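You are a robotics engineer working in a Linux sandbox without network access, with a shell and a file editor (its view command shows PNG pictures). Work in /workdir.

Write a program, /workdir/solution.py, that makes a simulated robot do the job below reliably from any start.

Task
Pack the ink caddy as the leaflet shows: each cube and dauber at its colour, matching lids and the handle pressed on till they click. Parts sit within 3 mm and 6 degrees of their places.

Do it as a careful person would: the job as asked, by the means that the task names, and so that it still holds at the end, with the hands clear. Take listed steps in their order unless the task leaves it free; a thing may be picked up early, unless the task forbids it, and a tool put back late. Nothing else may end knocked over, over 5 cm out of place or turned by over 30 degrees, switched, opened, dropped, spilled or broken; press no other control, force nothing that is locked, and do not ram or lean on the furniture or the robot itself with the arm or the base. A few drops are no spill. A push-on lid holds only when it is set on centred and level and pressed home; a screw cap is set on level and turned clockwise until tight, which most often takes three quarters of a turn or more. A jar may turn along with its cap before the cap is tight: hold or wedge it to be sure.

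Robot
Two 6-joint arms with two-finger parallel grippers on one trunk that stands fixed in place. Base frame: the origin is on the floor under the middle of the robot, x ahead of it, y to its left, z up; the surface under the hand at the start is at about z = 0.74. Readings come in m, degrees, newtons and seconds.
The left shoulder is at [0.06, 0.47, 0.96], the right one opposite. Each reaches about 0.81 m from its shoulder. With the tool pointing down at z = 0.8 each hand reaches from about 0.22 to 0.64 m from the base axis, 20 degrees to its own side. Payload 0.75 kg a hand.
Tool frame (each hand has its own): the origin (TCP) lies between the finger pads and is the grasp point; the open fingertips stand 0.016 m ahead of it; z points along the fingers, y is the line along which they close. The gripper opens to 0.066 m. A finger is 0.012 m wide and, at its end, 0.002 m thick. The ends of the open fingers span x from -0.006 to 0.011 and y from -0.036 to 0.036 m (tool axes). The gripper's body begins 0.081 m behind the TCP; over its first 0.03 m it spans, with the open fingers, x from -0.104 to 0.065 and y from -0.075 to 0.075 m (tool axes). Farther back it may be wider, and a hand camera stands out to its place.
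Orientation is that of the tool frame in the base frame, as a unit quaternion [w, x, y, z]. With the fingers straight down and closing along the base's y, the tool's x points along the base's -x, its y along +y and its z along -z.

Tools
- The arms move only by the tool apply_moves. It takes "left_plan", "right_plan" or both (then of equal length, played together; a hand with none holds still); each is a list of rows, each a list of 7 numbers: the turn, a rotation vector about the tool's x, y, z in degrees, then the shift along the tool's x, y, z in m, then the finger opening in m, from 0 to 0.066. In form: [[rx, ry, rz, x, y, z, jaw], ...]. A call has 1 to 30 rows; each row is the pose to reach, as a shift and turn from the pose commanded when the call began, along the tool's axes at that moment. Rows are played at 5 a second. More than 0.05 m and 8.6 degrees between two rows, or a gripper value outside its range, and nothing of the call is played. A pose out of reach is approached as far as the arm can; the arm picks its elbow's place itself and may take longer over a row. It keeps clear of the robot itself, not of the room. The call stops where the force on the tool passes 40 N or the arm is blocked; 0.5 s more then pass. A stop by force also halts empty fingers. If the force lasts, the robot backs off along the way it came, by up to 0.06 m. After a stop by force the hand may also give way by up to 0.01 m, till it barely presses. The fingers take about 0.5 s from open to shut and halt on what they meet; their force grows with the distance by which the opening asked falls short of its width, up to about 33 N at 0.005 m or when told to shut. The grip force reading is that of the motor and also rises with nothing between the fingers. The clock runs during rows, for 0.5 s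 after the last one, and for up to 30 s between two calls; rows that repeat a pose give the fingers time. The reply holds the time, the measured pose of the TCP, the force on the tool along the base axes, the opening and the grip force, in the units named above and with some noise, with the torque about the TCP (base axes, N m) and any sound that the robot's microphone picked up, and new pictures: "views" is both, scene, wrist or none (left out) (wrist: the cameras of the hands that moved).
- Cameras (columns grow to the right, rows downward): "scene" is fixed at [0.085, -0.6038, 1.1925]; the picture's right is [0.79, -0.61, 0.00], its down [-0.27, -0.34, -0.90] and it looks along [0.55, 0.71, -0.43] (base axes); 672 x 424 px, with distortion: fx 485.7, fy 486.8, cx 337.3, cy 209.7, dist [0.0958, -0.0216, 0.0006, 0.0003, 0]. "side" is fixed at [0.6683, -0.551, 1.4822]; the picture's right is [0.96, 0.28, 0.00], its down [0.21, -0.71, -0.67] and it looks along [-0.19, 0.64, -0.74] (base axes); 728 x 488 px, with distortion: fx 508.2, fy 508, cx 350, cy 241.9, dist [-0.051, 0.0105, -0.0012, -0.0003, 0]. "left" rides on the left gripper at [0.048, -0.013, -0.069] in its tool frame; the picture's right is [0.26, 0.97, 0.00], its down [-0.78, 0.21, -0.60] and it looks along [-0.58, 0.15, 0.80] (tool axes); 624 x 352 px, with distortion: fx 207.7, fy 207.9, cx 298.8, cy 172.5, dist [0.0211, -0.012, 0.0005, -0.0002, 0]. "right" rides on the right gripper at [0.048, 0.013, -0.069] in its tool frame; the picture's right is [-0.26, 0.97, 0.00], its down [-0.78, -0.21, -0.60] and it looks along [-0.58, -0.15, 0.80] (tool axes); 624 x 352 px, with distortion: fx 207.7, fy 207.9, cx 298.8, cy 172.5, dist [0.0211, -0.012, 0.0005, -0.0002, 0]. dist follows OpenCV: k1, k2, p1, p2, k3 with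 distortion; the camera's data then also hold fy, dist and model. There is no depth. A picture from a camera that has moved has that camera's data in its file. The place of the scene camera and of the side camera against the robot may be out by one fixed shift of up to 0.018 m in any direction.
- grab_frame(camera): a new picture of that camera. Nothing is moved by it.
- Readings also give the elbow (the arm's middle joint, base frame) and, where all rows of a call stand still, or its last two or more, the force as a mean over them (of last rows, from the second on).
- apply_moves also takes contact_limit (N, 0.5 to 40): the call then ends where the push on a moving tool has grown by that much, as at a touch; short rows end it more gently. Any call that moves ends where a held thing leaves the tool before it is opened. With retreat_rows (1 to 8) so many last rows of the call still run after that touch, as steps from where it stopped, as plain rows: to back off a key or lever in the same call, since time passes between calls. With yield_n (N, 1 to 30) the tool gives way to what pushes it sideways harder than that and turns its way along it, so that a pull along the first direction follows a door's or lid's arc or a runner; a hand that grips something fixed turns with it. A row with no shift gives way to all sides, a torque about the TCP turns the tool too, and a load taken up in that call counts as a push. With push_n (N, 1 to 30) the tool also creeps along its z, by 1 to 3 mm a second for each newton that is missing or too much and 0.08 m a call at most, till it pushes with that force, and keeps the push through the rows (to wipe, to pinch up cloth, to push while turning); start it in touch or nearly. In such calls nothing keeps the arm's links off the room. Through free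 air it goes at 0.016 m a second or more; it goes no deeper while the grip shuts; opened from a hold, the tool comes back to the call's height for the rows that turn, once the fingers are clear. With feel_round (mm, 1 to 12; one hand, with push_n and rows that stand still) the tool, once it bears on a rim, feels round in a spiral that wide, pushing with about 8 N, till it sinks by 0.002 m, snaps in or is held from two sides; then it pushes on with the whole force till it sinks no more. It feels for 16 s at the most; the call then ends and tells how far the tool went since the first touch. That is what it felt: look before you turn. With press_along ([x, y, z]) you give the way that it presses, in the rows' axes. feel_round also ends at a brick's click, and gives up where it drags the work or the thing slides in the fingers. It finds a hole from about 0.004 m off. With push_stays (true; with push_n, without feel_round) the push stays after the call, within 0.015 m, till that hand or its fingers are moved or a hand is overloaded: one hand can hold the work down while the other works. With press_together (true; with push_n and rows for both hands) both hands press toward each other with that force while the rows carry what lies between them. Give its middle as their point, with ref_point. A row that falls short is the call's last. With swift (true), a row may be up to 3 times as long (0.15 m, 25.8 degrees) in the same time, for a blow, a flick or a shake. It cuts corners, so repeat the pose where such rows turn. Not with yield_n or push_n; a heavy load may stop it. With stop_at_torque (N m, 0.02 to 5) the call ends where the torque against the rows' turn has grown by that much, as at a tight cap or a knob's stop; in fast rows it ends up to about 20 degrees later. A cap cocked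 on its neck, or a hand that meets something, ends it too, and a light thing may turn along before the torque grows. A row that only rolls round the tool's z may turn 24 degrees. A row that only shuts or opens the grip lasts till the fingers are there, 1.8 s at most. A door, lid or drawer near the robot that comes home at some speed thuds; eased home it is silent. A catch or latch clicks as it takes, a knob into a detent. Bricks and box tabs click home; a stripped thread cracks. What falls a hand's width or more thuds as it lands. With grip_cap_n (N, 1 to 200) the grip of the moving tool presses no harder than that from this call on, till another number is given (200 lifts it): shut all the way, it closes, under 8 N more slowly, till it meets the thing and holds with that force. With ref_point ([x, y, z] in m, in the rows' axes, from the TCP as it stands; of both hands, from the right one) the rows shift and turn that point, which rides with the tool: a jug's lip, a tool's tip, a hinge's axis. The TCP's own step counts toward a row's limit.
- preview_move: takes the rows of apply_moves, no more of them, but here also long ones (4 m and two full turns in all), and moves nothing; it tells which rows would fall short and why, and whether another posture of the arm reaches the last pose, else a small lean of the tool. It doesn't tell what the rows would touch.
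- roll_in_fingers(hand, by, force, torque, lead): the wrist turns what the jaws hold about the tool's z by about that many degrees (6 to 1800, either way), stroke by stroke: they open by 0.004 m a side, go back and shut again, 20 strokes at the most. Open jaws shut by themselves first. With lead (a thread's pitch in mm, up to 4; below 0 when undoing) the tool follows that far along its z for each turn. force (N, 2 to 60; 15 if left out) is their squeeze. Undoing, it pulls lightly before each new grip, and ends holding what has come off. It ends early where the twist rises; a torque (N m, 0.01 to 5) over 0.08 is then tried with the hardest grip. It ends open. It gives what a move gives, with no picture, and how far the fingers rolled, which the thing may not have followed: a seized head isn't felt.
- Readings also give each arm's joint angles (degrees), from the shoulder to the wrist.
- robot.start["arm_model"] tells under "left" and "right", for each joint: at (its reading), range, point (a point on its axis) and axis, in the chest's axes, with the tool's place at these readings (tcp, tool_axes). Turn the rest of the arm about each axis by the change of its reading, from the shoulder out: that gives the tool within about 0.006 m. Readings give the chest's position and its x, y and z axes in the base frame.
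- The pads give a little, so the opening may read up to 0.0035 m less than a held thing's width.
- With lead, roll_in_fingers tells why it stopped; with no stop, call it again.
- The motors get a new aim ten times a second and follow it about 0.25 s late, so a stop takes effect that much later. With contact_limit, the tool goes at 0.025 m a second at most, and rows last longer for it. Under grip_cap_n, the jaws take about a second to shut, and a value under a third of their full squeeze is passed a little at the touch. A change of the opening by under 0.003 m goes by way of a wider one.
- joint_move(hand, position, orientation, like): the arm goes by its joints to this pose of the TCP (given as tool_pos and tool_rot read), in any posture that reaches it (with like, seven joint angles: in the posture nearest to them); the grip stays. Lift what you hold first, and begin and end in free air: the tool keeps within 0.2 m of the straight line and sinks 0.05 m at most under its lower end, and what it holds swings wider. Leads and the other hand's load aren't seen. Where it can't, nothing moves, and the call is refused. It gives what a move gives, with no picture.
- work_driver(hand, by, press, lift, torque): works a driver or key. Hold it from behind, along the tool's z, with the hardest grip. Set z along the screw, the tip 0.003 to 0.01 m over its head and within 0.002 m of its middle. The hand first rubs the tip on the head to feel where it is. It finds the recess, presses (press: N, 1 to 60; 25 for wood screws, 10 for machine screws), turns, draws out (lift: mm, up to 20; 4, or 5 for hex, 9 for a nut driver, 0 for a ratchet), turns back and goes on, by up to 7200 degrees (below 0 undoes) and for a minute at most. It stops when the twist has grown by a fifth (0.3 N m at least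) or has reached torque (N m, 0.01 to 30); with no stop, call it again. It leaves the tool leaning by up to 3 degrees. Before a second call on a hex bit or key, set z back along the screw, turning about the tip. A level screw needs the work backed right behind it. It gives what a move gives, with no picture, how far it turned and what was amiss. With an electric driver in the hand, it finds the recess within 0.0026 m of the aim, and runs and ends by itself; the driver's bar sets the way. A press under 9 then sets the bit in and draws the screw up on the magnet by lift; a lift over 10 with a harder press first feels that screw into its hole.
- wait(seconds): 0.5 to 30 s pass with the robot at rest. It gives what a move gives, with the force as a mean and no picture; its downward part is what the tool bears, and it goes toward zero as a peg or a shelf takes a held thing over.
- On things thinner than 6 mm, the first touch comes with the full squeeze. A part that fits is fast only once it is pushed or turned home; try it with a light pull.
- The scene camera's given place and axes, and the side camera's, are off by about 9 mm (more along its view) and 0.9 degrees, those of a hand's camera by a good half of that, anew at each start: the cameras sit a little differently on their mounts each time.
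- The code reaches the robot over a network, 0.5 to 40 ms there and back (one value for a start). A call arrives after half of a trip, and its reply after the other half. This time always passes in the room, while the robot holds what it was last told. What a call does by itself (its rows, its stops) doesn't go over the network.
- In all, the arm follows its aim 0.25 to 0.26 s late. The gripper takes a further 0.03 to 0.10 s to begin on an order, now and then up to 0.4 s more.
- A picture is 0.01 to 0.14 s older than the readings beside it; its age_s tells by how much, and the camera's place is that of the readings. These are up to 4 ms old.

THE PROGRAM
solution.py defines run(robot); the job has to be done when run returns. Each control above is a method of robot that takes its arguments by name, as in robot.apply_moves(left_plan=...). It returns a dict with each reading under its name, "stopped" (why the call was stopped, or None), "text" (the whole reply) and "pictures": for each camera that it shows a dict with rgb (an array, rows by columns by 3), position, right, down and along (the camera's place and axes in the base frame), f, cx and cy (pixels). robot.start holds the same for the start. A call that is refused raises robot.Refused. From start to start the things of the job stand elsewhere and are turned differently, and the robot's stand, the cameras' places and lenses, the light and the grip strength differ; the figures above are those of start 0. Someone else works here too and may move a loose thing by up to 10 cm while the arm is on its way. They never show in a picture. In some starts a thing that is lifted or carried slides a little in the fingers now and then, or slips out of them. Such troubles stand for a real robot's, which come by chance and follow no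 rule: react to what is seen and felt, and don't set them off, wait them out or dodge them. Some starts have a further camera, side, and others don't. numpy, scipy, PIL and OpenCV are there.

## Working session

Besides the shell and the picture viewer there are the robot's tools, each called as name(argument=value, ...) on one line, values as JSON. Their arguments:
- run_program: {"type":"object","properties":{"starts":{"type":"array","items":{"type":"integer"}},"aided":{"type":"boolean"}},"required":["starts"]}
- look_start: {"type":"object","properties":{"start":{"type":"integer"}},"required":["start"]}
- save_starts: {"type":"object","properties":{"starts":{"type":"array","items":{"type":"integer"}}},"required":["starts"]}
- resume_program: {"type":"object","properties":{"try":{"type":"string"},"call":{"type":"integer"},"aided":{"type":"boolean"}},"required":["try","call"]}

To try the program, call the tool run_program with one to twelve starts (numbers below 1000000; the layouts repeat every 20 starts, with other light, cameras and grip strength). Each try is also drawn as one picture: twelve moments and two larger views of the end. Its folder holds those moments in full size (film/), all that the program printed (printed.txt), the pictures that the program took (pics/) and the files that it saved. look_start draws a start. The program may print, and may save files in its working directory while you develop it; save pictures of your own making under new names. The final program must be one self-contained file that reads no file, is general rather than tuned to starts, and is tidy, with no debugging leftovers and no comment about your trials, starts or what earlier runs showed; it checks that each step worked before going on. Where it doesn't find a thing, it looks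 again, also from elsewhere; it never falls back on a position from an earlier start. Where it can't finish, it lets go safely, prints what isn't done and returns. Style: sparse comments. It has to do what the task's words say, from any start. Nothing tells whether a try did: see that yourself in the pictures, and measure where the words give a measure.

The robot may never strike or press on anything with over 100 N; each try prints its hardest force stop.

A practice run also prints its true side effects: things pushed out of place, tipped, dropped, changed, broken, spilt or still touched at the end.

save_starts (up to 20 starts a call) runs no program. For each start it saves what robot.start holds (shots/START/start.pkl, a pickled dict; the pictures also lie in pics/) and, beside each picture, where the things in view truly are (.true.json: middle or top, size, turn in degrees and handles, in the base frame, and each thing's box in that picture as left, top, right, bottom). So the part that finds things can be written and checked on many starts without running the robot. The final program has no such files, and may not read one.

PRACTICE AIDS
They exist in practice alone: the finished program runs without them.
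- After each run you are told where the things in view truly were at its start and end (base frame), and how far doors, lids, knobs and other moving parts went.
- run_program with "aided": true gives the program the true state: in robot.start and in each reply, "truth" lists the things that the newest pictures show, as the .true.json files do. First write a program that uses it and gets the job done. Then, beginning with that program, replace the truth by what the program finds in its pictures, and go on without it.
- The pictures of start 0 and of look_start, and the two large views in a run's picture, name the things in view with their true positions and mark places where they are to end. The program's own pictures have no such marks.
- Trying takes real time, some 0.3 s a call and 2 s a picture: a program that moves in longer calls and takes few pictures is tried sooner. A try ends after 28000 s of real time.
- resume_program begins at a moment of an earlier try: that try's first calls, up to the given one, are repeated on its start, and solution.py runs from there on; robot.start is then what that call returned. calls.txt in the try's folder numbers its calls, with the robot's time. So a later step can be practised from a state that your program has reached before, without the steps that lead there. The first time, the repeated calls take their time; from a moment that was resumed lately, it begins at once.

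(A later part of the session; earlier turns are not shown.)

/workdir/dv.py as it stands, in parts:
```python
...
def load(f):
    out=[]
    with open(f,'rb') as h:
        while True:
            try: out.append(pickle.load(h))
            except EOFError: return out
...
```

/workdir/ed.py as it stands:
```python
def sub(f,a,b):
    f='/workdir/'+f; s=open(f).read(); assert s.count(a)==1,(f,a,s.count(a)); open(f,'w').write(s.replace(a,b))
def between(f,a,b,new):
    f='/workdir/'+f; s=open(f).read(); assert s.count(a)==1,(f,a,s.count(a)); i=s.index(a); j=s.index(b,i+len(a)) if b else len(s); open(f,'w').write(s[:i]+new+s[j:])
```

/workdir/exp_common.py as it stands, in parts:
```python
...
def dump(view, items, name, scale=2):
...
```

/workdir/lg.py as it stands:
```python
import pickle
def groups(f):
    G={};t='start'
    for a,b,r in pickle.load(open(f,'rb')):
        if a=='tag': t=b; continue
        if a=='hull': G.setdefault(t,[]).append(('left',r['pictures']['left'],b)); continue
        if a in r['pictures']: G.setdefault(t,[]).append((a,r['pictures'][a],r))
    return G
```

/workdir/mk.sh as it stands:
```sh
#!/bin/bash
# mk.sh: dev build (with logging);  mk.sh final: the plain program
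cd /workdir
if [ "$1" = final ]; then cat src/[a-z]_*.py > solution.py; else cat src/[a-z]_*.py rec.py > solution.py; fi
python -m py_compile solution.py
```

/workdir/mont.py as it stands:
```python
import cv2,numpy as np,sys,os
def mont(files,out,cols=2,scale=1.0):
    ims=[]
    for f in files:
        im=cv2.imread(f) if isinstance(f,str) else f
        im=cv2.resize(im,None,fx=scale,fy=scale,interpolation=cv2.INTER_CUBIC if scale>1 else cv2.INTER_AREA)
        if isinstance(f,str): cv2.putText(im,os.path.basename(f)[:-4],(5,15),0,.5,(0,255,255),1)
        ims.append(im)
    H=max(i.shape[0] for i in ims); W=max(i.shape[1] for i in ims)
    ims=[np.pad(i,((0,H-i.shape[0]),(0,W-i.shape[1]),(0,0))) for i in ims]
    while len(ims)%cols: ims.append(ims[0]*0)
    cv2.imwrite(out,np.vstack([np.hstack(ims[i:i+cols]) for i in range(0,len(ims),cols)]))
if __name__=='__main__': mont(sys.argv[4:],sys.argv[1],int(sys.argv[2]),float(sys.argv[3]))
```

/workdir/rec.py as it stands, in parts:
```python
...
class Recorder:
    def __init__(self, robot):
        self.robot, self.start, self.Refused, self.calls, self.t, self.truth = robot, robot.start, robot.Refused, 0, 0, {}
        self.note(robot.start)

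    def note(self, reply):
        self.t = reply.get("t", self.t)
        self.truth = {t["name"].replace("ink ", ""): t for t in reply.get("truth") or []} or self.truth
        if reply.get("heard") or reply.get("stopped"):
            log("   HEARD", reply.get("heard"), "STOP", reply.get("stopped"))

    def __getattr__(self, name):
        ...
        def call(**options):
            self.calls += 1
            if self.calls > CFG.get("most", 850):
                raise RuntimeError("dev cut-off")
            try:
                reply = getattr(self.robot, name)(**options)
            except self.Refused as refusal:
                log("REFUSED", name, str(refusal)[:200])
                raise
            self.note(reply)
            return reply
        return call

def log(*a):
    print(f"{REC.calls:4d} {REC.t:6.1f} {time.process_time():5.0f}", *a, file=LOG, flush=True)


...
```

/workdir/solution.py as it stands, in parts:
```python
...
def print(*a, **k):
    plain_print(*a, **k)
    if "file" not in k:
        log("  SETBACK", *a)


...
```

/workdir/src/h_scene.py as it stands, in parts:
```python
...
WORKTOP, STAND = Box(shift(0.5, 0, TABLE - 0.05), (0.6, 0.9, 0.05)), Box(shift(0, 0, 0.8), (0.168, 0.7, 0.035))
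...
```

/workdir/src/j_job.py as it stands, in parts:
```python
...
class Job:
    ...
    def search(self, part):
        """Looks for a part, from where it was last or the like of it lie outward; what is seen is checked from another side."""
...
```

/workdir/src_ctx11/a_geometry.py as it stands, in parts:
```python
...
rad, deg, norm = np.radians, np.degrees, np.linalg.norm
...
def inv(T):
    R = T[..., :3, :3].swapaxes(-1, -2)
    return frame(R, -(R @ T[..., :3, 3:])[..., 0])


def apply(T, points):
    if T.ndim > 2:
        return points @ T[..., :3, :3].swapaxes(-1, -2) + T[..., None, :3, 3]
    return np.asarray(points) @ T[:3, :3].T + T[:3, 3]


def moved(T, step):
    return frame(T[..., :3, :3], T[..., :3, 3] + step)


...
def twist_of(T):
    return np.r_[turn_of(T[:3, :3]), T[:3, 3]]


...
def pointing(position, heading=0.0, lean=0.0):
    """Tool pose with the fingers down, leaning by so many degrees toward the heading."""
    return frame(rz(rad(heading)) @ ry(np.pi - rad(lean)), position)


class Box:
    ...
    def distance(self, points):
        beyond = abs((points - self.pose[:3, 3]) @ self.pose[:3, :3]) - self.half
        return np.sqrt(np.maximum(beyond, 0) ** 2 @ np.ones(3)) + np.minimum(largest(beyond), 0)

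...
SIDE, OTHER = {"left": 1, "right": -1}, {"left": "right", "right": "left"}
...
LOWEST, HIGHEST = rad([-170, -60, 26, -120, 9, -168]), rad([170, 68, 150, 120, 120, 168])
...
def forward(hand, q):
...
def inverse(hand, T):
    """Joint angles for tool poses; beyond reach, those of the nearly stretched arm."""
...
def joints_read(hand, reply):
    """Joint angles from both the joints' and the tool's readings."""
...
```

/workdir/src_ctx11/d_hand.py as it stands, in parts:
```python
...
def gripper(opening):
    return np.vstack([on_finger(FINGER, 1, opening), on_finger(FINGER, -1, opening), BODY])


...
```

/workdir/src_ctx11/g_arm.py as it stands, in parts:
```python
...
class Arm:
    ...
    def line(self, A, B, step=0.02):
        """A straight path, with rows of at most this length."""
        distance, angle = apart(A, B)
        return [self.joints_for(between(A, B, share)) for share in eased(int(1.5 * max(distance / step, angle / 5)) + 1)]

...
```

View /workdir/runs/028_start43/film.png

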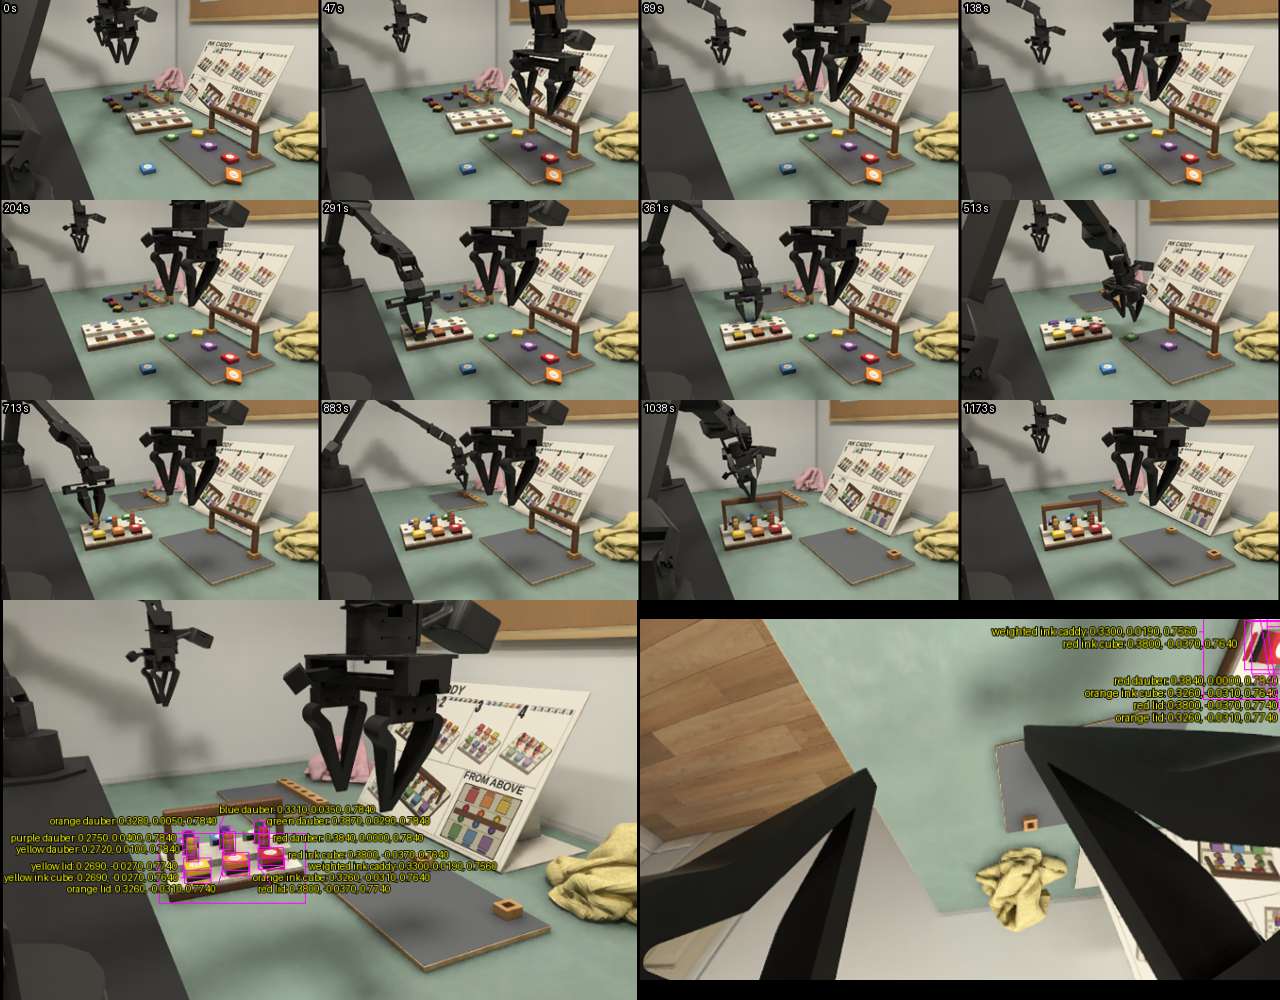

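```bash
cd /workdir && python - <<'E'
from ed import *
sub('rec.py','''            self.note(reply)
            return reply
''','''            before, rows = self.t, len(options.get("left_plan") or options.get("right_plan") or [])
            self.note(reply)
            extra = [line for line in reply["text"].splitlines() if line.split(":")[0] not in self.start and not line.startswith(("heard", "truth", "picture"))]
            if name != "grab_frame" and extra and extra not in self.told:
                self.told.append(extra)
                log("   TEXT", name, rows, f"{self.t - before:.1f}", str(extra)[:400])
            return reply
''')
sub('rec.py','''        self.note(robot.start)
''','''        self.told = []
        self.note(robot.start)
''')
E
./mk.sh; cat > cfg.py <<'E'
resume=("028_start53",270); most=296
E
```

```text
(no output)
```

resume_program(try="028_start53", call=270, aided=true)

```text
start 53: the program ran to its end; ended at 593 s after 26 calls; force stops 0; side effects: caddy green lid is still touched; picture: runs/029_start53/film.png
truly, at the start (base frame, m): weighted ink caddy middle [0.494, 0.052, 0.756], turned -93.0 degrees; red ink cube middle [0.451, 0.292, 0.759], turned 178.0 degrees; red dauber middle [0.701, 0.383, 0.764], turned 68.0 degrees; orange ink cube middle [0.534, 0.402, 0.759], turned -90.0 degrees; orange dauber middle [0.659, 0.118, 0.764], turned -139.0 degrees; yellow ink cube middle [0.41, 0.198, 0.75], turned -100.0 degrees; yellow dauber middle [0.722, 0.341, 0.764], turned 115.0 degrees; green ink cube middle [0.548, 0.19, 0.756], turned -167.0 degrees; green dauber middle [0.662, 0.272, 0.748], turned 88.0 degrees; blue ink cube middle [0.534, 0.33, 0.759], turned -90.0 degrees; blue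 dauber middle [0.659, 0.476, 0.764], turned -70.0 degrees; purple ink cube middle [0.426, 0.381, 0.756], turned -166.0 degrees; purple dauber middle [0.598, 0.31, 0.773], turned -90.0 degrees; red lid middle [0.523, -0.364, 0.751], turned -150.0 degrees; orange lid middle [0.328, -0.302, 0.745], turned -53.0 degrees; yellow lid middle [0.544, -0.105, 0.754], turned -30.0 degrees
truly, at the end (base frame, m): weighted ink caddy middle [0.321, 0.043, 0.756], turned -91.0 degrees; red ink cube middle [0.373, 0.098, 0.764], turned 179.0 degrees; red dauber middle [0.701, 0.383, 0.764], turned 68.0 degrees; orange ink cube middle [0.372, 0.043, 0.764], turned -91.0 degrees; orange dauber middle [0.659, 0.118, 0.764], turned -139.0 degrees; yellow ink cube middle [0.372, -0.013, 0.764], turned -91.0 degrees; yellow dauber middle [0.722, 0.341, 0.764], turned 115.0 degrees; green ink cube middle [0.271, 0.099, 0.764], turned -91.0 degrees; green dauber middle [0.662, 0.272, 0.748], turned 88.0 degrees; blue ink cube middle [0.27, 0.044, 0.764], turned -90.0 degrees; blue dauber middle [0.659, 0.476, 0.764], turned -70.0 degrees; purple ink cube middle [0.269, -0.012, 0.764], turned 180.0 degrees; purple dauber middle [0.598, 0.31, 0.773], turned -90.0 degrees; red lid middle [0.373, 0.098, 0.774], turned 0.0 degrees; orange lid middle [0.372, 0.043, 0.774], turned -1.0 degrees; yellow lid middle [0.372, -0.013, 0.775], turned 0.0 degrees
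, line 1967, in advance
    return self.transfer(part, move)
           ~~~~~~~~~~~~~^^^^^^^^^^^^
  File "solution.py", line 2113, in outer
    result = inner(*a, **k)
  File "solution.py", line 1910, in transfer
    self.insert(arm, place, observer)
    ~~~~~~~~~~~^^^^^^^^^^^^^^^^^^^^^^
  File "solution.py", line 1876, in insert
    arm.relax()
    ~~~~~~~~~^^
  File "solution.py", line 1157, in relax
    self.play([self.q] * 2, [force] * 2)
    ~~~~~~~~~^^^^^^^^^^^^^^^^^^^^^^^^^^^
  File "solution.py", line 1121, in play
    self.send(rows[k:k + 30])
    ~~~~~~~~~^^^^^^^^^^^^^^^^
  File "solution.py", line 1096, in send
    self.read(self.robot.apply_moves(**{f"{self.hand}_plan": rows}, views="none"))
              ~~~~~~~~~~~~~~~~~~~~~~^^^^^^^^^^^^^^^^^^^^^^^^^^^^^^^^^^^^^^^^^^^^^
  File "solution.py", line 2068, in call
    raise RuntimeError("dev cut-off")
RuntimeError: dev cut-off
```

```bash
cd /workdir && cut -c1-520 runs/029_start53/log.txt | head -50; tail -30 runs/029_start53/calls.txt
```

```text
 272  534.8     1 inspect
 273  538.0     1    TEXT apply_moves 13 3.2 ['left_mean force: [-0.3, -0.16, -0.57]', 'right_mean force: [0.25, -0.18, -3.09]']
 274  538.0     2     not seated purple cube None
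 275  542.1     2    TEXT apply_moves 15 4.1 ['left_mean force: [-0.27, 0.08, -0.13]', 'right_mean force: [2.67, 6.09, -0.86]']
 276  542.1     2     not seated purple cube None
 277  548.7     2    TEXT apply_moves 29 6.6 ['left_mean force: [-0.04, 0.09, -0.28]', 'right_mean force: [5.35, 2.22, 0.53]']
 278  554.5     2    TEXT apply_moves 25 5.8 ['left_mean force: [-4.25, 7.53, -1.28]', 'right_mean force: [4.79, 1.66, 0.18]', "left joints allow a turn about the tool's z of: [200.0, -140.0]"]
 279  554.5     2   doubts []
 279  554.5     2 advance green lid 1 caddy [323.3  41.3]
 279  554.5     3   move green lid right pitch 22.5 open 46 from [ 420.2 -143.2  751.7] tilt 16 lean 7 PACK lean 23
 280  560.4     3    TEXT apply_moves 25 5.9 ['left_mean force: [5.14, -1.92, 1.53]', 'right_mean force: [3.46, 1.09, -0.29]', "left joints allow a turn about the tool's z of: [190.0, -150.0]"]
 283  569.7     3     update  [0.7 0.7 1.2][-0.5  1.7  0.3]  []
 285  571.8     4     close 0.83 [-0.5  0.3 -0.2][0.5 0.6 0.2] 
 287  574.6     4    TEXT apply_moves 6 1.7 ['left_mean force: [2.57, -0.93, -0.04]', 'right_mean force: [0.96, 0.8, 2.06]']
 287  574.6     4     work miss [-0.7 -0.7 -0.3] [1.5, 0.4, 1.9]
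 288  575.8     4    TEXT apply_moves 2 1.2 ['left_mean force: [2.58, -0.87, -0.11]', 'right_mean force: [0.58, -0.1, 3.93]']
 288  575.8     4     gripped 0.0325
 292  588.5     4     held 0.89 [ 0.5 -0.1 -0.3][-0.7  0.7  0. ]
 293  590.2     4     settled [ 0.2 -0.3 -0.3]
 294  591.4     4    TEXT apply_moves 7 1.2 ["right hand out of reach, approached as far as the arm can: row 3 (row 3: the arm would meet the robot's body; short by 0.004 m and 0.0 degrees)"]
 294  591.4     4     work [ 0.2 -1.6  1.8][-0.4  0.4 -0.4] [-0.4, -1.9, 2.2]
 295  592.1     4    TEXT apply_moves 4 0.7 ["right hand out of reach, approached as far as the arm can: row 1 (row 1: the arm would meet the robot's body; short by 0.007 m and 1.0 degrees)"]
 295  592.1     4     work [ 0.1 -1.6  1.7][-0.5  0.4 -0.3] [-1.0, -0.8, 2.6]
 296  592.9     4    TEXT apply_moves 4 0.8 ["right hand out of reach, approached as far as the arm can: row 1 (row 1: the arm would meet the robot's body; short by 0.005 m and 1.0 degrees)"]
 296  592.9     4     work [ 0.1 -1.7  1.6][-0.5  0.3 -0.3] [-0.5, -0.9, 3.9]
 297  592.9     4 Traceback (most recent call last):
  File "solution.py", line 2261, in run
    plain_run(REC)
    ~~~~~~~~~^^^^^
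  File "solution.py", line 2035, in run
    sound = job.pack()
  File "solution.py", line 2020, in pack
    if not all(map(self.work_through, steps)):
           ~~~^^^^^^^^^^^^^^^^^^^^^^^^^^^^^^^
  File "solution.py", line 2006, in work_through
    self.attempt(self.advance, part)
    ~~~~~~~~~~~~^^^^^^^^^^^^^^^^^^^^
  File "solution.py", line 1992, in attempt
    action(*arguments)
    ~~~~~~^^^^^^^^^^^^
  File "solution.py", line 2113, in outer
    result = inner(*a, **k)
  File "solution.py", line 1967, in advance
    return self.transfer(part, move)
           ~~~~~~~~~~~~~^^^^^^^^^^^^
  File "solution.py", line 2113, in outer
    result = inner(*a, **k)
  File "solution.py", line 1910, in transfer
    self.insert(arm, place, observer)
    ~~~~~~~~~~~^^^^^^^^^^^^^^^^^^^^^^
267 529.2 s apply_moves
268 530.4 s apply_moves
269 531.5 s apply_moves
270 533.2 s apply_moves
271 534.1 s joint_move
272 534.8 s joint_move
273 538.0 s apply_moves
274 538.0 s grab_frame
275 542.1 s apply_moves
276 542.1 s grab_frame
277 548.7 s apply_moves
278 554.5 s apply_moves
279 554.5 s grab_frame
280 560.4 s apply_moves
281 567.0 s apply_moves
282 569.7 s apply_moves
283 569.7 s grab_frame
284 571.8 s apply_moves
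285 571.8 s grab_frame
286 572.9 s apply_moves
287 574.6 s apply_moves
288 575.8 s apply_moves
289 577.5 s apply_moves
290 584.2 s apply_moves
291 588.5 s apply_moves
292 588.5 s grab_frame
293 590.2 s apply_moves
294 591.4 s apply_moves
295 592.1 s apply_moves
296 592.9 s apply_moves
```

```bash
cd /workdir && rm cfg.py && cat > exp12.py <<'E'
import re, pickle
def run(robot):
    out=[]
    for hand in SIDE:
        q0=joints_read(hand,robot.start); T0=forward(hand,q0)
        for q1 in (range(-40,121,10) if hand=='right' else (0,40,80)):
            for q3,q5 in ((26,30),(45,30),(45,70),(80,30)):
                q2s=np.arange(50,91,1.5)
                path=[rad([q1,30,q3,0,q5,0])]+[rad([q1,q2,q3,0,q5,0]) for q2 in q2s]
                rows=[[*deg(t[:3]),*t[3:],.066] for t in (twist_of(inv(T0)@forward(hand,q)) for q in path)]
                try: r=robot.preview_move(**{hand+'_plan':np.array(rows).tolist()}); text=r['text']
                except robot.Refused as e: text='REFUSED '+str(e)
                out.append((hand,q1,q3,q5,text))
    pickle.dump(out,open('prev.pkl','wb')); print(out[20][-1][:1500])
E
cat src/a_geometry.py exp12.py > solution.py
```

```text
(no output)
```

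run_program(starts=[53], aided=true)

```text
start 53: the program ran to its end; ended at 2 s after 80 calls; force stops 0; side effects: none; picture: runs/030_start53/film.png
truly, at the start (base frame, m): weighted ink caddy middle [0.494, 0.052, 0.756], turned -93.0 degrees; red ink cube middle [0.451, 0.292, 0.759], turned 178.0 degrees; red dauber middle [0.701, 0.383, 0.764], turned 68.0 degrees; orange ink cube middle [0.534, 0.402, 0.759], turned -90.0 degrees; orange dauber middle [0.659, 0.118, 0.764], turned -139.0 degrees; yellow ink cube middle [0.41, 0.198, 0.75], turned -100.0 degrees; yellow dauber middle [0.722, 0.341, 0.764], turned 115.0 degrees; green ink cube middle [0.548, 0.19, 0.756], turned -167.0 degrees; green dauber middle [0.662, 0.272, 0.748], turned 88.0 degrees; blue ink cube middle [0.534, 0.33, 0.759], turned -90.0 degrees; blue dauber middle [0.659, 0.476, 0.764], turned -70.0 degrees; purple ink cube middle [0.426, 0.381, 0.756], turned -166.0 degrees; purple dauber middle [0.598, 0.31, 0.773], turned -90.0 degrees; red lid middle [0.523, -0.364, 0.751], turned -150.0 degrees; orange lid middle [0.328, -0.302, 0.745], turned -53.0 degrees; yellow lid middle [0.544, -0.105, 0.754], turned -30.0 degrees
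truly, at the end (base frame, m): weighted ink caddy middle [0.494, 0.052, 0.756], turned -93.0 degrees; red ink cube middle [0.451, 0.292, 0.759], turned 178.0 degrees; red dauber middle [0.701, 0.383, 0.764], turned 68.0 degrees; orange ink cube middle [0.534, 0.402, 0.759], turned -90.0 degrees; orange dauber middle [0.659, 0.118, 0.764], turned -139.0 degrees; yellow ink cube middle [0.41, 0.198, 0.75], turned -100.0 degrees; yellow dauber middle [0.722, 0.341, 0.764], turned 115.0 degrees; green ink cube middle [0.548, 0.19, 0.756], turned -167.0 degrees; green dauber middle [0.662, 0.272, 0.748], turned 88.0 degrees; blue ink cube middle [0.534, 0.33, 0.759], turned -90.0 degrees; blue dauber middle [0.659, 0.476, 0.764], turned -70.0 degrees; purple ink cube middle [0.426, 0.381, 0.756], turned -166.0 degrees; purple dauber middle [0.598, 0.31, 0.773], turned -90.0 degrees; red lid middle [0.523, -0.364, 0.751], turned -150.0 degrees; orange lid middle [0.328, -0.302, 0.745], turned -53.0 degrees; yellow lid middle [0.544, -0.105, 0.754], turned -30.0 degrees
right hand would fall short: row 17, 18, 19, 20, 21, 22, 23, 24, 25, 26, 27, 28, 29 (row 17: joint 2 at its end (1 is at the shoulder); short by 0.021 m and 2.0 degrees; no clear posture reaches the last pose from here)
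```

```bash
cd /workdir && python - <<'E'
import pickle,re
for hand,q1,q3,q5,t in pickle.load(open('runs/030_start53/prev.pkl','rb')):
    m=re.search(r'\(row (\d+): (.*?); short by (.*?)[;)]',t)
    print(hand,q1,q3,q5,(50+1.5*(int(m.group(1))-2),m.group(2)[:32],m.group(3)) if m else t[:100])
s=pickle.load(open('shots/0/start.pkl','rb')); print([ (j['range']) for j in s['arm_model']['right']['joints']] if 'joints' in s['arm_model']['right'] else s['arm_model']['right'])
E
```

```text
left 0 26 30 (72.5, 'joint 2 at its end (1 is at the ', '0.01 m and 1.0 degrees')
left 0 45 30 (72.5, 'joint 2 at its end (1 is at the ', '0.02 m and 2.0 degrees')
left 0 45 70 (72.5, 'joint 2 at its end (1 is at the ', '0.016 m and 2.0 degrees')
left 0 80 30 (72.5, 'joint 2 at its end (1 is at the ', '0.017 m and 2.0 degrees')
left 40 26 30 (72.5, 'joint 2 at its end (1 is at the ', '0.011 m and 1.0 degrees')
left 40 45 30 (72.5, 'joint 2 at its end (1 is at the ', '0.02 m and 2.0 degrees')
left 40 45 70 (72.5, 'joint 2 at its end (1 is at the ', '0.017 m and 2.0 degrees')
left 40 80 30 (72.5, 'joint 2 at its end (1 is at the ', '0.016 m and 1.0 degrees')
left 80 26 30 (50.0, 'the arm would meet the other arm', '0.129 m and 10.0 degrees')
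left 80 45 30 (60.5, "the arm would meet the robot's b", '0.011 m and 1.0 degrees')
left 80 45 70 (54.5, "the arm would meet the robot's b", '0.006 m and 1.0 degrees')
left 80 80 30 (50.0, "the arm would meet the robot's b", '0.123 m and 13.0 degrees')
right -40 26 30 (72.5, 'joint 2 at its end (1 is at the ', '0.02 m and 2.0 degrees')
right -40 45 30 (71.0, 'joint 2 at its end (1 is at the ', '0.01 m and 1.0 degrees')
right -40 45 70 (71.0, 'joint 2 at its end (1 is at the ', '0.008 m and 1.0 degrees')
right -40 80 30 (71.0, 'joint 2 at its end (1 is at the ', '0.012 m and 1.0 degrees')
right -30 26 30 (72.5, 'joint 2 at its end (1 is at the ', '0.02 m and 2.0 degrees')
right -30 45 30 (71.0, 'joint 2 at its end (1 is at the ', '0.01 m and 1.0 degrees')
right -30 45 70 (71.0, 'joint 2 at its end (1 is at the ', '0.006 m and 1.0 degrees')
right -30 80 30 (71.0, 'joint 2 at its end (1 is at the ', '0.009 m and 1.0 degrees')
right -20 26 30 (72.5, 'joint 2 at its end (1 is at the ', '0.021 m and 2.0 degrees')
right -20 45 30 (71.0, 'joint 2 at its end (1 is at the ', '0.006 m and 1.0 degrees')
right -20 45 70 (72.5, 'joint 2 at its end (1 is at the ', '0.016 m and 2.0 degrees')
right -20 80 30 (71.0, 'joint 2 at its end (1 is at the ', '0.008 m and 1.0 degrees')
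right -10 26 30 (72.5, 'joint 2 at its end (1 is at the ', '0.01 m and 1.0 degrees')
right -10 45 30 (72.5, 'joint 2 at its end (1 is at the ', '0.019 m and 2.0 degrees')
right -10 45 70 (72.5, 'joint 2 at its end (1 is at the ', '0.016 m and 2.0 degrees')
right -10 80 30 (71.0, 'joint 2 at its end (1 is at the ', '0.005 m and 0.0 degrees')
right 0 26 30 (72.5, 'joint 2 at its end (1 is at the ', '0.01 m and 1.0 degrees')
right 0 45 30 (72.5, 'joint 2 at its end (1 is at the ', '0.019 m and 1.0 degrees')
right 0 45 70 (72.5, 'joint 2 at its end (1 is at the ', '0.017 m and 2.0 degrees')
right 0 80 30 (72.5, 'joint 2 at its end (1 is at the ', '0.018 m and 2.0 degrees')
right 10 26 30 (72.5, 'joint 2 at its end (1 is at the ', '0.011 m and 1.0 degrees')
right 10 45 30 (72.5, 'joint 2 at its end (1 is at the ', '0.017 m and 1.0 degrees')
right 10 45 70 (72.5, 'joint 2 at its end (1 is at the ', '0.014 m and 1.0 degrees')
right 10 80 30 (72.5, 'joint 2 at its end (1 is at the ', '0.017 m and 2.0 degrees')
right 20 26 30 (72.5, 'joint 2 at its end (1 is at the ', '0.011 m and 1.0 degrees')
right 20 45 30 (72.5, 'joint 2 at its end (1 is at the ', '0.018 m and 1.0 degrees')
right 20 45 70 (72.5, 'joint 2 at its end (1 is at the ', '0.009 m and 1.0 degrees')
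right 20 80 30 (72.5, 'joint 2 at its end (1 is at the ', '0.016 m and 1.0 degrees')
right 30 26 30 (72.5, 'joint 2 at its end (1 is at the ', '0.011 m and 1.0 degrees')
right 30 45 30 (72.5, 'joint 2 at its end (1 is at the ', '0.016 m and 1.0 degrees')
right 30 45 70 (72.5, 'joint 2 at its end (1 is at the ', '0.008 m and 1.0 degrees')
right 30 80 30 (72.5, 'joint 2 at its end (1 is at the ', '0.014 m and 1.0 degrees')
right 40 26 30 (72.5, 'joint 2 at its end (1 is at the ', '0.011 m and 1.0 degrees')
right 40 45 30 (72.5, 'joint 2 at its end (1 is at the ', '0.016 m and 1.0 degrees')
right 40 45 70 (72.5, 'joint 2 at its end (1 is at the ', '0.009 m and 1.0 degrees')
right 40 80 30 (72.5, 'joint 2 at its end (1 is at the ', '0.014 m and 1.0 degrees')
right 50 26 30 (74.0, 'joint 2 at its end (1 is at the ', '0.02 m and 2.0 degrees')
right 50 45 30 (72.5, 'joint 2 at its end (1 is at the ', '0.01 m and 1.0 degrees')
right 50 45 70 (72.5, 'joint 2 at its end (1 is at the ', '0.009 m and 1.0 degrees')
right 50 80 30 (72.5, 'joint 2 at its end (1 is at the ', '0.014 m and 1.0 degrees')
right 60 26 30 (50.0, 'the arm would meet the other arm', '0.083 m and 7.0 degrees')
right 60 45 30 (72.5, 'joint 2 at its end (1 is at the ', '0.01 m and 1.0 degrees')
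right 60 45 70 (72.5, 'joint 2 at its end (1 is at the ', '0.008 m and 1.0 degrees')
right 60 80 30 (72.5, 'joint 2 at its end (1 is at the ', '0.015 m and 1.0 degrees')
right 70 26 30 (50.0, 'the arm would meet the other arm', '0.125 m and 10.0 degrees')
right 70 45 30 (72.5, 'joint 2 at its end (1 is at the ', '0.016 m and 1.0 degrees')
right 70 45 70 (72.5, 'joint 2 at its end (1 is at the ', '0.008 m and 1.0 degrees')
right 70 80 30 (50.0, "the arm would meet the robot's b", '0.037 m and 3.0 degrees')
right 80 26 30 (72.5, "the arm would meet the robot's b", '0.015 m and 1.0 degrees')
right 80 45 30 (60.5, "the arm would meet the robot's b", '0.007 m and 1.0 degrees')
right 80 45 70 (56.0, "the arm would meet the robot's b", '0.019 m and 2.0 degrees')
right 80 80 30 (50.0, "the arm would meet the robot's b", '0.119 m and 12.0 degrees')
right 90 26 30 (72.5, "the arm would meet the robot's b", '0.016 m and 1.0 degrees')
right 90 45 30 (60.5, "the arm would meet the robot's b", '0.009 m and 1.0 degrees')
right 90 45 70 (54.5, "the arm would meet the robot's b", '0.004 m and 0.0 degrees')
right 90 80 30 (50.0, "the arm would meet the robot's b", '0.121 m and 12.0 degrees')
right 100 26 30 (72.5, "the arm would meet the robot's b", '0.019 m and 1.0 degrees')
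right 100 45 30 (60.5, "the arm would meet the robot's b", '0.011 m and 1.0 degrees')
right 100 45 70 (54.5, "the arm would meet the robot's b", '0.006 m and 1.0 degrees')
right 100 80 30 (50.0, "the arm would meet the robot's b", '0.121 m and 13.0 degrees')
right 110 26 30 (48.5, "the arm would meet the robot's b", '0.052 m and 10.0 degrees')
right 110 45 30 (60.5, "the arm would meet the robot's b", '0.014 m and 1.0 degrees')
right 110 45 70 (48.5, "the arm would meet the robot's b", '0.028 m and 6.0 degrees')
right 110 80 30 (48.5, "the arm would meet the robot's b", '0.024 m and 5.0 degrees')
right 120 26 30 (48.5, "the arm would meet the robot's b", '0.171 m and 34.0 degrees')
right 120 45 30 (48.5, "the arm would meet the robot's b", '0.186 m and 36.0 degrees')
right 120 45 70 (48.5, "the arm would meet the robot's b", '0.137 m and 28.0 degrees')
right 120 80 30 (48.5, "the arm would meet the robot's b", '0.139 m and 28.0 degrees')
{'at': [56.04, 36.6, 0.0, 48.97, 0.07, 95.28, 55.91], 'range': [[-175.0, 175.0], [-104.0, 70.0], [0.0, 0.0], [2.0, 178.0], [-175.0, 175.0], [-105.0, 126.0], [-175.0, 175.0]], 'point': [[0.06, -0.47, -0.0481], [0.06, -0.47, 0.0], [0.06, -0.47, 0.0], [0.1866, -0.282, 0.2053], [0.298, -0.1166, 0.2208], [0.3537, -0.0339, 0.2285], [0.3527, -0.0351, 0.1238]], 'axis': [[0.0, 0.0, 1.0], [-0.8294, 0.5586, 0.0], [0.0, 0.0, 0.0], [-0.8294, 0.5586, 0.0], [0.5569, 0.827, 0.0773], [-0.8295, 0.5585, 0.0012], [-0.0092, -0.0115, -0.9999]], 'slides': [False, False, False, False, False, False, False], 'tcp': [0.3519, -0.0362, 0.0288], 'tool_axes': [[-1.0, -0.0016, 0.0085], [-0.0017, 0.9999, -0.0115], [-0.0085, -0.0115, -0.9999]]}
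```

```bash
cd /workdir && cat > exp12.py <<'E'
import re, pickle
def run(robot):
    out=[]
    for hand,y in (('right',0.1),('right',-0.1),('left',0.0),('left',0.3)):
        q0=joints_read(hand,robot.start); T0=forward(hand,q0)
        for heading in range(-180,180,30):
            for lean,z in ((0,.76),(0,.80),(20,.78),(40,.78),(-12,.78)):
                Ts=np.array([pointing((x,y,z),heading,lean) for x in np.arange(.36,.19,-.007)]); qs=inverse(hand,Ts)
                slack=np.minimum(qs-LOWEST,HIGHEST-qs).min(1)
                if slack[:14].min()<0: continue
                pre=[forward(hand,q0+s*(inverse(hand,moved(Ts[0],.1*Z))-q0)) for s in (.25,.5,.75,1)]
                rows=[[*deg(t[:3]),*t[3:],.042] for t in (twist_of(inv(T0)@T) for T in [*pre,*Ts])]
                try: r=robot.preview_move(**{hand+'_plan':np.array(rows).tolist()}); text=r['text']
                except robot.Refused as e: text='REFUSED '+str(e)
                out.append((hand,y,heading,lean,z,Ts,text))
    pickle.dump(out,open('prev.pkl','wb')); print(len(out))
E
cat src/a_geometry.py exp12.py > solution.py
```

```text
(no output)
```

run_program(starts=[53], aided=true)

```text
start 53: the program ran to its end; ended at 3 s after 154 calls; force stops 0; side effects: none; picture: runs/031_start53/film.png
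truly, at the start (base frame, m): weighted ink caddy middle [0.494, 0.052, 0.756], turned -93.0 degrees; red ink cube middle [0.451, 0.292, 0.759], turned 178.0 degrees; red dauber middle [0.701, 0.383, 0.764], turned 68.0 degrees; orange ink cube middle [0.534, 0.402, 0.759], turned -90.0 degrees; orange dauber middle [0.659, 0.118, 0.764], turned -139.0 degrees; yellow ink cube middle [0.41, 0.198, 0.75], turned -100.0 degrees; yellow dauber middle [0.722, 0.341, 0.764], turned 115.0 degrees; green ink cube middle [0.548, 0.19, 0.756], turned -167.0 degrees; green dauber middle [0.662, 0.272, 0.748], turned 88.0 degrees; blue ink cube middle [0.534, 0.33, 0.759], turned -90.0 degrees; blue dauber middle [0.659, 0.476, 0.764], turned -70.0 degrees; purple ink cube middle [0.426, 0.381, 0.756], turned -166.0 degrees; purple dauber middle [0.598, 0.31, 0.773], turned -90.0 degrees; red lid middle [0.523, -0.364, 0.751], turned -150.0 degrees; orange lid middle [0.328, -0.302, 0.745], turned -53.0 degrees; yellow lid middle [0.544, -0.105, 0.754], turned -30.0 degrees
truly, at the end (base frame, m): weighted ink caddy middle [0.494, 0.052, 0.756], turned -93.0 degrees; red ink cube middle [0.451, 0.292, 0.759], turned 178.0 degrees; red dauber middle [0.701, 0.383, 0.764], turned 68.0 degrees; orange ink cube middle [0.534, 0.402, 0.759], turned -90.0 degrees; orange dauber middle [0.659, 0.118, 0.764], turned -139.0 degrees; yellow ink cube middle [0.41, 0.198, 0.75], turned -100.0 degrees; yellow dauber middle [0.722, 0.341, 0.764], turned 115.0 degrees; green ink cube middle [0.548, 0.19, 0.756], turned -167.0 degrees; green dauber middle [0.662, 0.272, 0.748], turned 88.0 degrees; blue ink cube middle [0.534, 0.33, 0.759], turned -90.0 degrees; blue dauber middle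 [0.659, 0.476, 0.764], turned -70.0 degrees; purple ink cube middle [0.426, 0.381, 0.756], turned -166.0 degrees; purple dauber middle [0.598, 0.31, 0.773], turned -90.0 degrees; red lid middle [0.523, -0.364, 0.751], turned -150.0 degrees; orange lid middle [0.328, -0.302, 0.745], turned -53.0 degrees; yellow lid middle [0.544, -0.105, 0.754], turned -30.0 degrees
154
```

```bash
cd /workdir && cat > b14.py <<'E'
from dv import *
import re
for hand,y,heading,lean,z,Ts,t in pickle.load(open('runs/031_start53/prev.pkl','rb')):
    m=re.search(r'\(row (\d+): (.*?); short by ([\d.]+)',t)
    if not m: print(hand,y,heading,lean,z,t[:60]); continue
    k=int(m.group(1))-5
    if k<1 or 'body' not in m.group(2): print(hand,y,heading,lean,z,'--',k,m.group(2)[:30]); continue
    T=moved(Ts[k],float(m.group(3))*X); pts=gripper(.042); d=STAND.distance(apply(T,pts))
    print(hand,y,heading,lean,z,f'x {T[0,3]:.3f} gap {d.min()*1e3:.0f}',pts[d.argmin()]*1e3)
E
python b14.py
```

```text
right 0.1 30 20 0.78 x 0.243 gap -14 [ 70.  30. -56.]
right 0.1 30 40 0.78 x 0.274 gap -6 [ 70.  30. -90.]
right 0.1 60 20 0.78 x 0.249 gap 2 [ 30.   63.2 -72. ]
right 0.1 60 40 0.78 x 0.258 gap -13 [ 30.  79. -72.]
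right 0.1 90 20 0.78 x 0.236 gap 2 [ 30.  79. -72.]
right 0.1 90 40 0.78 x 0.247 gap -0 [ 15.  79. -72.]
right 0.1 120 40 0.78 x 0.222 gap 9 [  0.  79. -72.]
right -0.1 -180 0 0.76 x 0.202 gap 2 [-108.  -31.  -77.]
right -0.1 -180 0 0.8 every row is in reach
right -0.1 -180 20 0.78 -- -1 joint 6 at its end (1 is at th
right -0.1 -180 40 0.78 -- -1 joint 6 at its end (1 is at th
right -0.1 -180 -12 0.78 x 0.214 gap -2 [-108.  -31.  -77.]
right -0.1 -150 0 0.76 -- -1 joint 6 at its end (1 is at th
right -0.1 -150 0 0.8 -- -1 joint 6 at its end (1 is at th
right -0.1 -150 20 0.78 -- -1 joint 6 at its end (1 is at th
right -0.1 -150 -12 0.78 -- -1 joint 6 at its end (1 is at th
right -0.1 -90 0 0.76 x 0.236 gap -3 [-30. -79. -72.]
right -0.1 -90 0 0.8 x 0.229 gap 14 [ 19.5 -47.5 -39. ]
right -0.1 -90 20 0.78 x 0.236 gap 2 [ 30. -79. -72.]
right -0.1 -90 40 0.78 x 0.250 gap 3 [ 15. -79. -72.]
right -0.1 -90 -12 0.78 x 0.235 gap 9 [-30. -79. -72.]
right -0.1 -60 0 0.76 x 0.241 gap -3 [ 30. -79. -72.]
right -0.1 -60 0 0.8 x 0.230 gap 12 [ 19.5 -47.5 -39. ]
right -0.1 -60 20 0.78 x 0.249 gap 2 [ 30. -79. -72.]
right -0.1 -60 40 0.78 x 0.270 gap -1 [ 30. -79. -72.]
right -0.1 -60 -12 0.78 x 0.234 gap 16 [  0. -79. -72.]
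right -0.1 -30 0 0.76 x 0.229 gap -15 [ 70. -30. -56.]
right -0.1 -30 0 0.8 x 0.217 gap 9 [ 19.5 -47.5 -39. ]
right -0.1 -30 20 0.78 x 0.243 gap -14 [ 70. -30. -56.]
right -0.1 -30 40 0.78 x 0.264 gap -16 [ 70. -30. -90.]
right -0.1 -30 -12 0.78 x 0.218 gap 11 [ 48.67 -30.   -56.  ]
right -0.1 0 0 0.76 x 0.203 gap -19 [ 59.33 -30.   -56.  ]
right -0.1 0 0 0.8 every row is in reach
right -0.1 0 20 0.78 x 0.253 gap 0 [ 70. -30. -56.]
right -0.1 0 40 0.78 x 0.279 gap -0 [ 70. -30. -90.]
right -0.1 0 -12 0.78 every row is in reach
right -0.1 30 0 0.76 x 0.229 gap -15 [ 70.  30. -56.]
right -0.1 30 0 0.8 x 0.217 gap 9 [ 19.5  47.5 -39. ]
right -0.1 30 20 0.78 x 0.248 gap -9 [ 70.  30. -56.]
right -0.1 30 40 0.78 x 0.274 gap -6 [ 70.  30. -90.]
right -0.1 30 -12 0.78 x 0.217 gap 10 [ 48.67  30.   -56.  ]
right -0.1 60 0 0.76 x 0.241 gap -3 [ 30.  79. -72.]
right -0.1 60 0 0.8 x 0.230 gap 12 [ 19.5  47.5 -39. ]
right -0.1 60 20 0.78 x 0.250 gap 2 [ 30.  79. -72.]
right -0.1 60 -12 0.78 x 0.234 gap 16 [  0.  79. -72.]
right -0.1 90 0 0.76 x 0.237 gap -3 [-30.  79. -72.]
right -0.1 90 0 0.8 x 0.229 gap 14 [ 19.5  47.5 -39. ]
right -0.1 90 20 0.78 x 0.236 gap 2 [ 30.  79. -72.]
right -0.1 90 40 0.78 x 0.250 gap 3 [ 15.  79. -72.]
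right -0.1 90 -12 0.78 x 0.235 gap 9 [-30.  79. -72.]
right -0.1 120 0 0.76 x 0.240 gap -3 [-30.  79. -72.]
right -0.1 120 0 0.8 x 0.231 gap 17 [-22.65  42.04 -42.89]
right -0.1 120 20 0.78 x 0.229 gap 14 [  0.  79. -72.]
right -0.1 120 40 0.78 x 0.222 gap 9 [  0.  79. -72.]
right -0.1 120 -12 0.78 x 0.245 gap -2 [-108.   31.  -77.]
right -0.1 150 0 0.76 x 0.229 gap -3 [-30.  79. -72.]
right -0.1 150 0 0.8 x 0.218 gap 12 [-22.65  42.04 -42.89]
right -0.1 150 20 0.78 x 0.212 gap 16 [-27.  46. -55.]
right -0.1 150 40 0.78 x 0.205 gap 16 [-1.5 22.8 16. ]
right -0.1 150 -12 0.78 x 0.238 gap -2 [-108.  -31.  -77.]
left 0.0 -180 0 0.76 x 0.202 gap 2 [-108.  -31.  -77.]
left 0.0 -180 0 0.8 -- -1 the arm would meet the other a
left 0.0 -180 -12 0.78 x 0.213 gap -2 [-108.  -31.  -77.]
left 0.0 -150 0 0.76 x 0.228 gap -3 [-30. -79. -72.]
left 0.0 -150 0 0.8 -- -1 the arm would meet the other a
left 0.0 -150 20 0.78 x 0.210 gap 15 [-27. -46. -55.]
left 0.0 -150 40 0.78 x 0.204 gap 15 [ -1.5 -22.8  16. ]
left 0.0 -150 -12 0.78 -- -1 the arm would meet the other a
left 0.0 -120 0 0.76 x 0.239 gap -3 [-30. -79. -72.]
left 0.0 -120 0 0.8 -- -1 the arm would meet the other a
left 0.0 -120 20 0.78 x 0.229 gap 14 [  0. -79. -72.]
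left 0.0 -120 40 0.78 x 0.221 gap 8 [  0. -79. -72.]
left 0.0 -120 -12 0.78 -- -1 the arm would meet the other a
left 0.0 -90 0 0.76 x 0.236 gap -3 [-30. -79. -72.]
left 0.0 -90 0 0.8 -- -1 the arm would meet the other a
left 0.0 -90 20 0.78 x 0.235 gap 2 [ 30. -79. -72.]
left 0.0 -90 40 0.78 x 0.249 gap 2 [ 15. -79. -72.]
left 0.0 -90 -12 0.78 -- -1 the arm would meet the other a
left 0.0 -60 0 0.76 x 0.240 gap -3 [ 15. -79. -72.]
left 0.0 -60 0 0.8 -- -1 the arm would meet the other a
left 0.0 -60 20 0.78 x 0.249 gap 2 [ 30. -79. -72.]
left 0.0 -30 0 0.76 x 0.228 gap -16 [ 70. -30. -56.]
left 0.0 -30 0 0.8 -- -1 the arm would meet the other a
left 0.0 -30 20 0.78 x 0.248 gap -9 [ 70. -30. -56.]
left 0.0 -30 40 0.78 x 0.274 gap -6 [ 70. -30. -90.]
left 0.0 -30 -12 0.78 x 0.218 gap 11 [ 48.67 -30.   -56.  ]
left 0.0 0 0 0.76 x 0.203 gap -19 [ 59.33 -30.   -56.  ]
left 0.0 0 0 0.8 -- -1 the arm would meet the other a
left 0.0 0 20 0.78 x 0.251 gap -2 [ 70. -30. -56.]
left 0.0 0 40 0.78 x 0.277 gap -2 [ 70. -30. -90.]
left 0.0 0 -12 0.78 every row is in reach
left 0.0 30 0 0.76 x 0.228 gap -16 [ 70.  30. -56.]
left 0.0 30 0 0.8 -- -1 the arm would meet the other a
left 0.0 30 20 0.78 -- -1 the arm would meet the other a
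left 0.0 30 40 0.78 -- -1 the arm would meet the other a
left 0.0 30 -12 0.78 x 0.218 gap 11 [ 48.67  30.   -56.  ]
left 0.0 60 0 0.76 x 0.240 gap -3 [ 15.  79. -72.]
left 0.0 60 0 0.8 -- -1 the arm would meet the other a
left 0.0 60 20 0.78 -- -2 the arm would meet the other a
left 0.0 60 -12 0.78 x 0.233 gap 16 [  0.  79. -72.]
left 0.0 90 0 0.76 x 0.235 gap -3 [-30.  79. -72.]
left 0.0 90 0 0.8 -- -1 the arm would meet the other a
left 0.0 90 -12 0.78 x 0.235 gap 9 [-30.  79. -72.]
left 0.0 150 0 0.76 -- -1 joint 6 at its end (1 is at th
left 0.0 150 0 0.8 -- -1 the arm would meet the other a
left 0.0 150 -12 0.78 -- -1 joint 6 at its end (1 is at th
left 0.3 -180 0 0.76 x 0.202 gap 2 [-108.  -31.  -77.]
left 0.3 -180 0 0.8 every row is in reach
left 0.3 -180 20 0.78 -- -1 joint 6 at its end (1 is at th
left 0.3 -180 40 0.78 -- -1 joint 6 at its end (1 is at th
left 0.3 -180 -12 0.78 x 0.213 gap -2 [-108.  -31.  -77.]
left 0.3 -150 0 0.76 x 0.228 gap -3 [-30. -79. -72.]
left 0.3 -150 0 0.8 x 0.220 gap 14 [-22.65 -42.04 -42.89]
left 0.3 -150 20 0.78 x 0.212 gap 16 [-27. -46. -55.]
left 0.3 -150 40 0.78 x 0.204 gap 15 [ -1.5 -22.8  16. ]
left 0.3 -150 -12 0.78 x 0.237 gap -2 [-108.  -31.  -77.]
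left 0.3 -120 0 0.76 x 0.245 gap -3 [-30. -79. -72.]
left 0.3 -120 0 0.8 x 0.232 gap 18 [-22.65 -42.04 -42.89]
left 0.3 -120 20 0.78 x 0.229 gap 14 [  0. -79. -72.]
left 0.3 -120 40 0.78 x 0.221 gap 8 [  0. -79. -72.]
left 0.3 -120 -12 0.78 x 0.244 gap -2 [-108.  -31.  -77.]
left 0.3 -90 0 0.76 x 0.241 gap -3 [-30. -79. -72.]
left 0.3 -90 0 0.8 x 0.231 gap 16 [ 19.5 -47.5 -39. ]
left 0.3 -90 20 0.78 x 0.235 gap 2 [ 30. -79. -72.]
left 0.3 -90 40 0.78 x 0.250 gap 3 [ 15. -79. -72.]
left 0.3 -90 -12 0.78 x 0.235 gap 9 [-30. -79. -72.]
left 0.3 -60 0 0.76 x 0.240 gap -3 [ 15. -79. -72.]
left 0.3 -60 0 0.8 x 0.232 gap 14 [ 19.5 -47.5 -39. ]
left 0.3 -60 -12 0.78 x 0.235 gap 17 [  0. -79. -72.]
left 0.3 -30 0 0.76 x 0.229 gap -15 [ 70. -30. -56.]
left 0.3 -30 0 0.8 x 0.218 gap 10 [ 19.5 -47.5 -39. ]
left 0.3 -30 -12 0.78 x 0.219 gap 11 [ 48.67 -30.   -56.  ]
left 0.3 0 0 0.76 x 0.231 gap -7 [ 70. -30. -56.]
left 0.3 0 0 0.8 every row is in reach
left 0.3 0 20 0.78 x 0.258 gap 5 [ 70. -30. -56.]
left 0.3 0 -12 0.78 every row is in reach
left 0.3 30 0 0.76 x 0.228 gap -16 [ 70.  30. -56.]
left 0.3 30 0 0.8 x 0.218 gap 10 [ 19.5  47.5 -39. ]
left 0.3 30 20 0.78 x 0.243 gap -14 [ 70.  30. -56.]
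left 0.3 30 40 0.78 x 0.267 gap -13 [ 70.  30. -90.]
left 0.3 30 -12 0.78 x 0.219 gap 11 [ 48.67  30.   -56.  ]
left 0.3 60 0 0.76 x 0.244 gap -3 [ 30.  79. -72.]
left 0.3 60 0 0.8 x 0.231 gap 13 [ 19.5  47.5 -39. ]
left 0.3 60 20 0.78 x 0.248 gap 2 [ 30.   63.2 -72. ]
left 0.3 60 40 0.78 x 0.271 gap -0 [ 30.  79. -72.]
left 0.3 60 -12 0.78 x 0.234 gap 16 [  0.  79. -72.]
left 0.3 90 0 0.76 x 0.248 gap 1 [-30.  79. -72.]
left 0.3 90 0 0.8 x 0.231 gap 16 [ 19.5  47.5 -39. ]
left 0.3 90 20 0.78 x 0.235 gap 2 [ 30.  79. -72.]
left 0.3 90 40 0.78 x 0.250 gap 3 [ 15.  79. -72.]
left 0.3 90 -12 0.78 x 0.235 gap 9 [-30.  79. -72.]
left 0.3 120 0 0.76 x 0.239 gap -3 [-30.  79. -72.]
left 0.3 120 0 0.8 x 0.232 gap 18 [-22.65  42.04 -42.89]
left 0.3 120 -12 0.78 x 0.244 gap -2 [-108.   31.  -77.]
```

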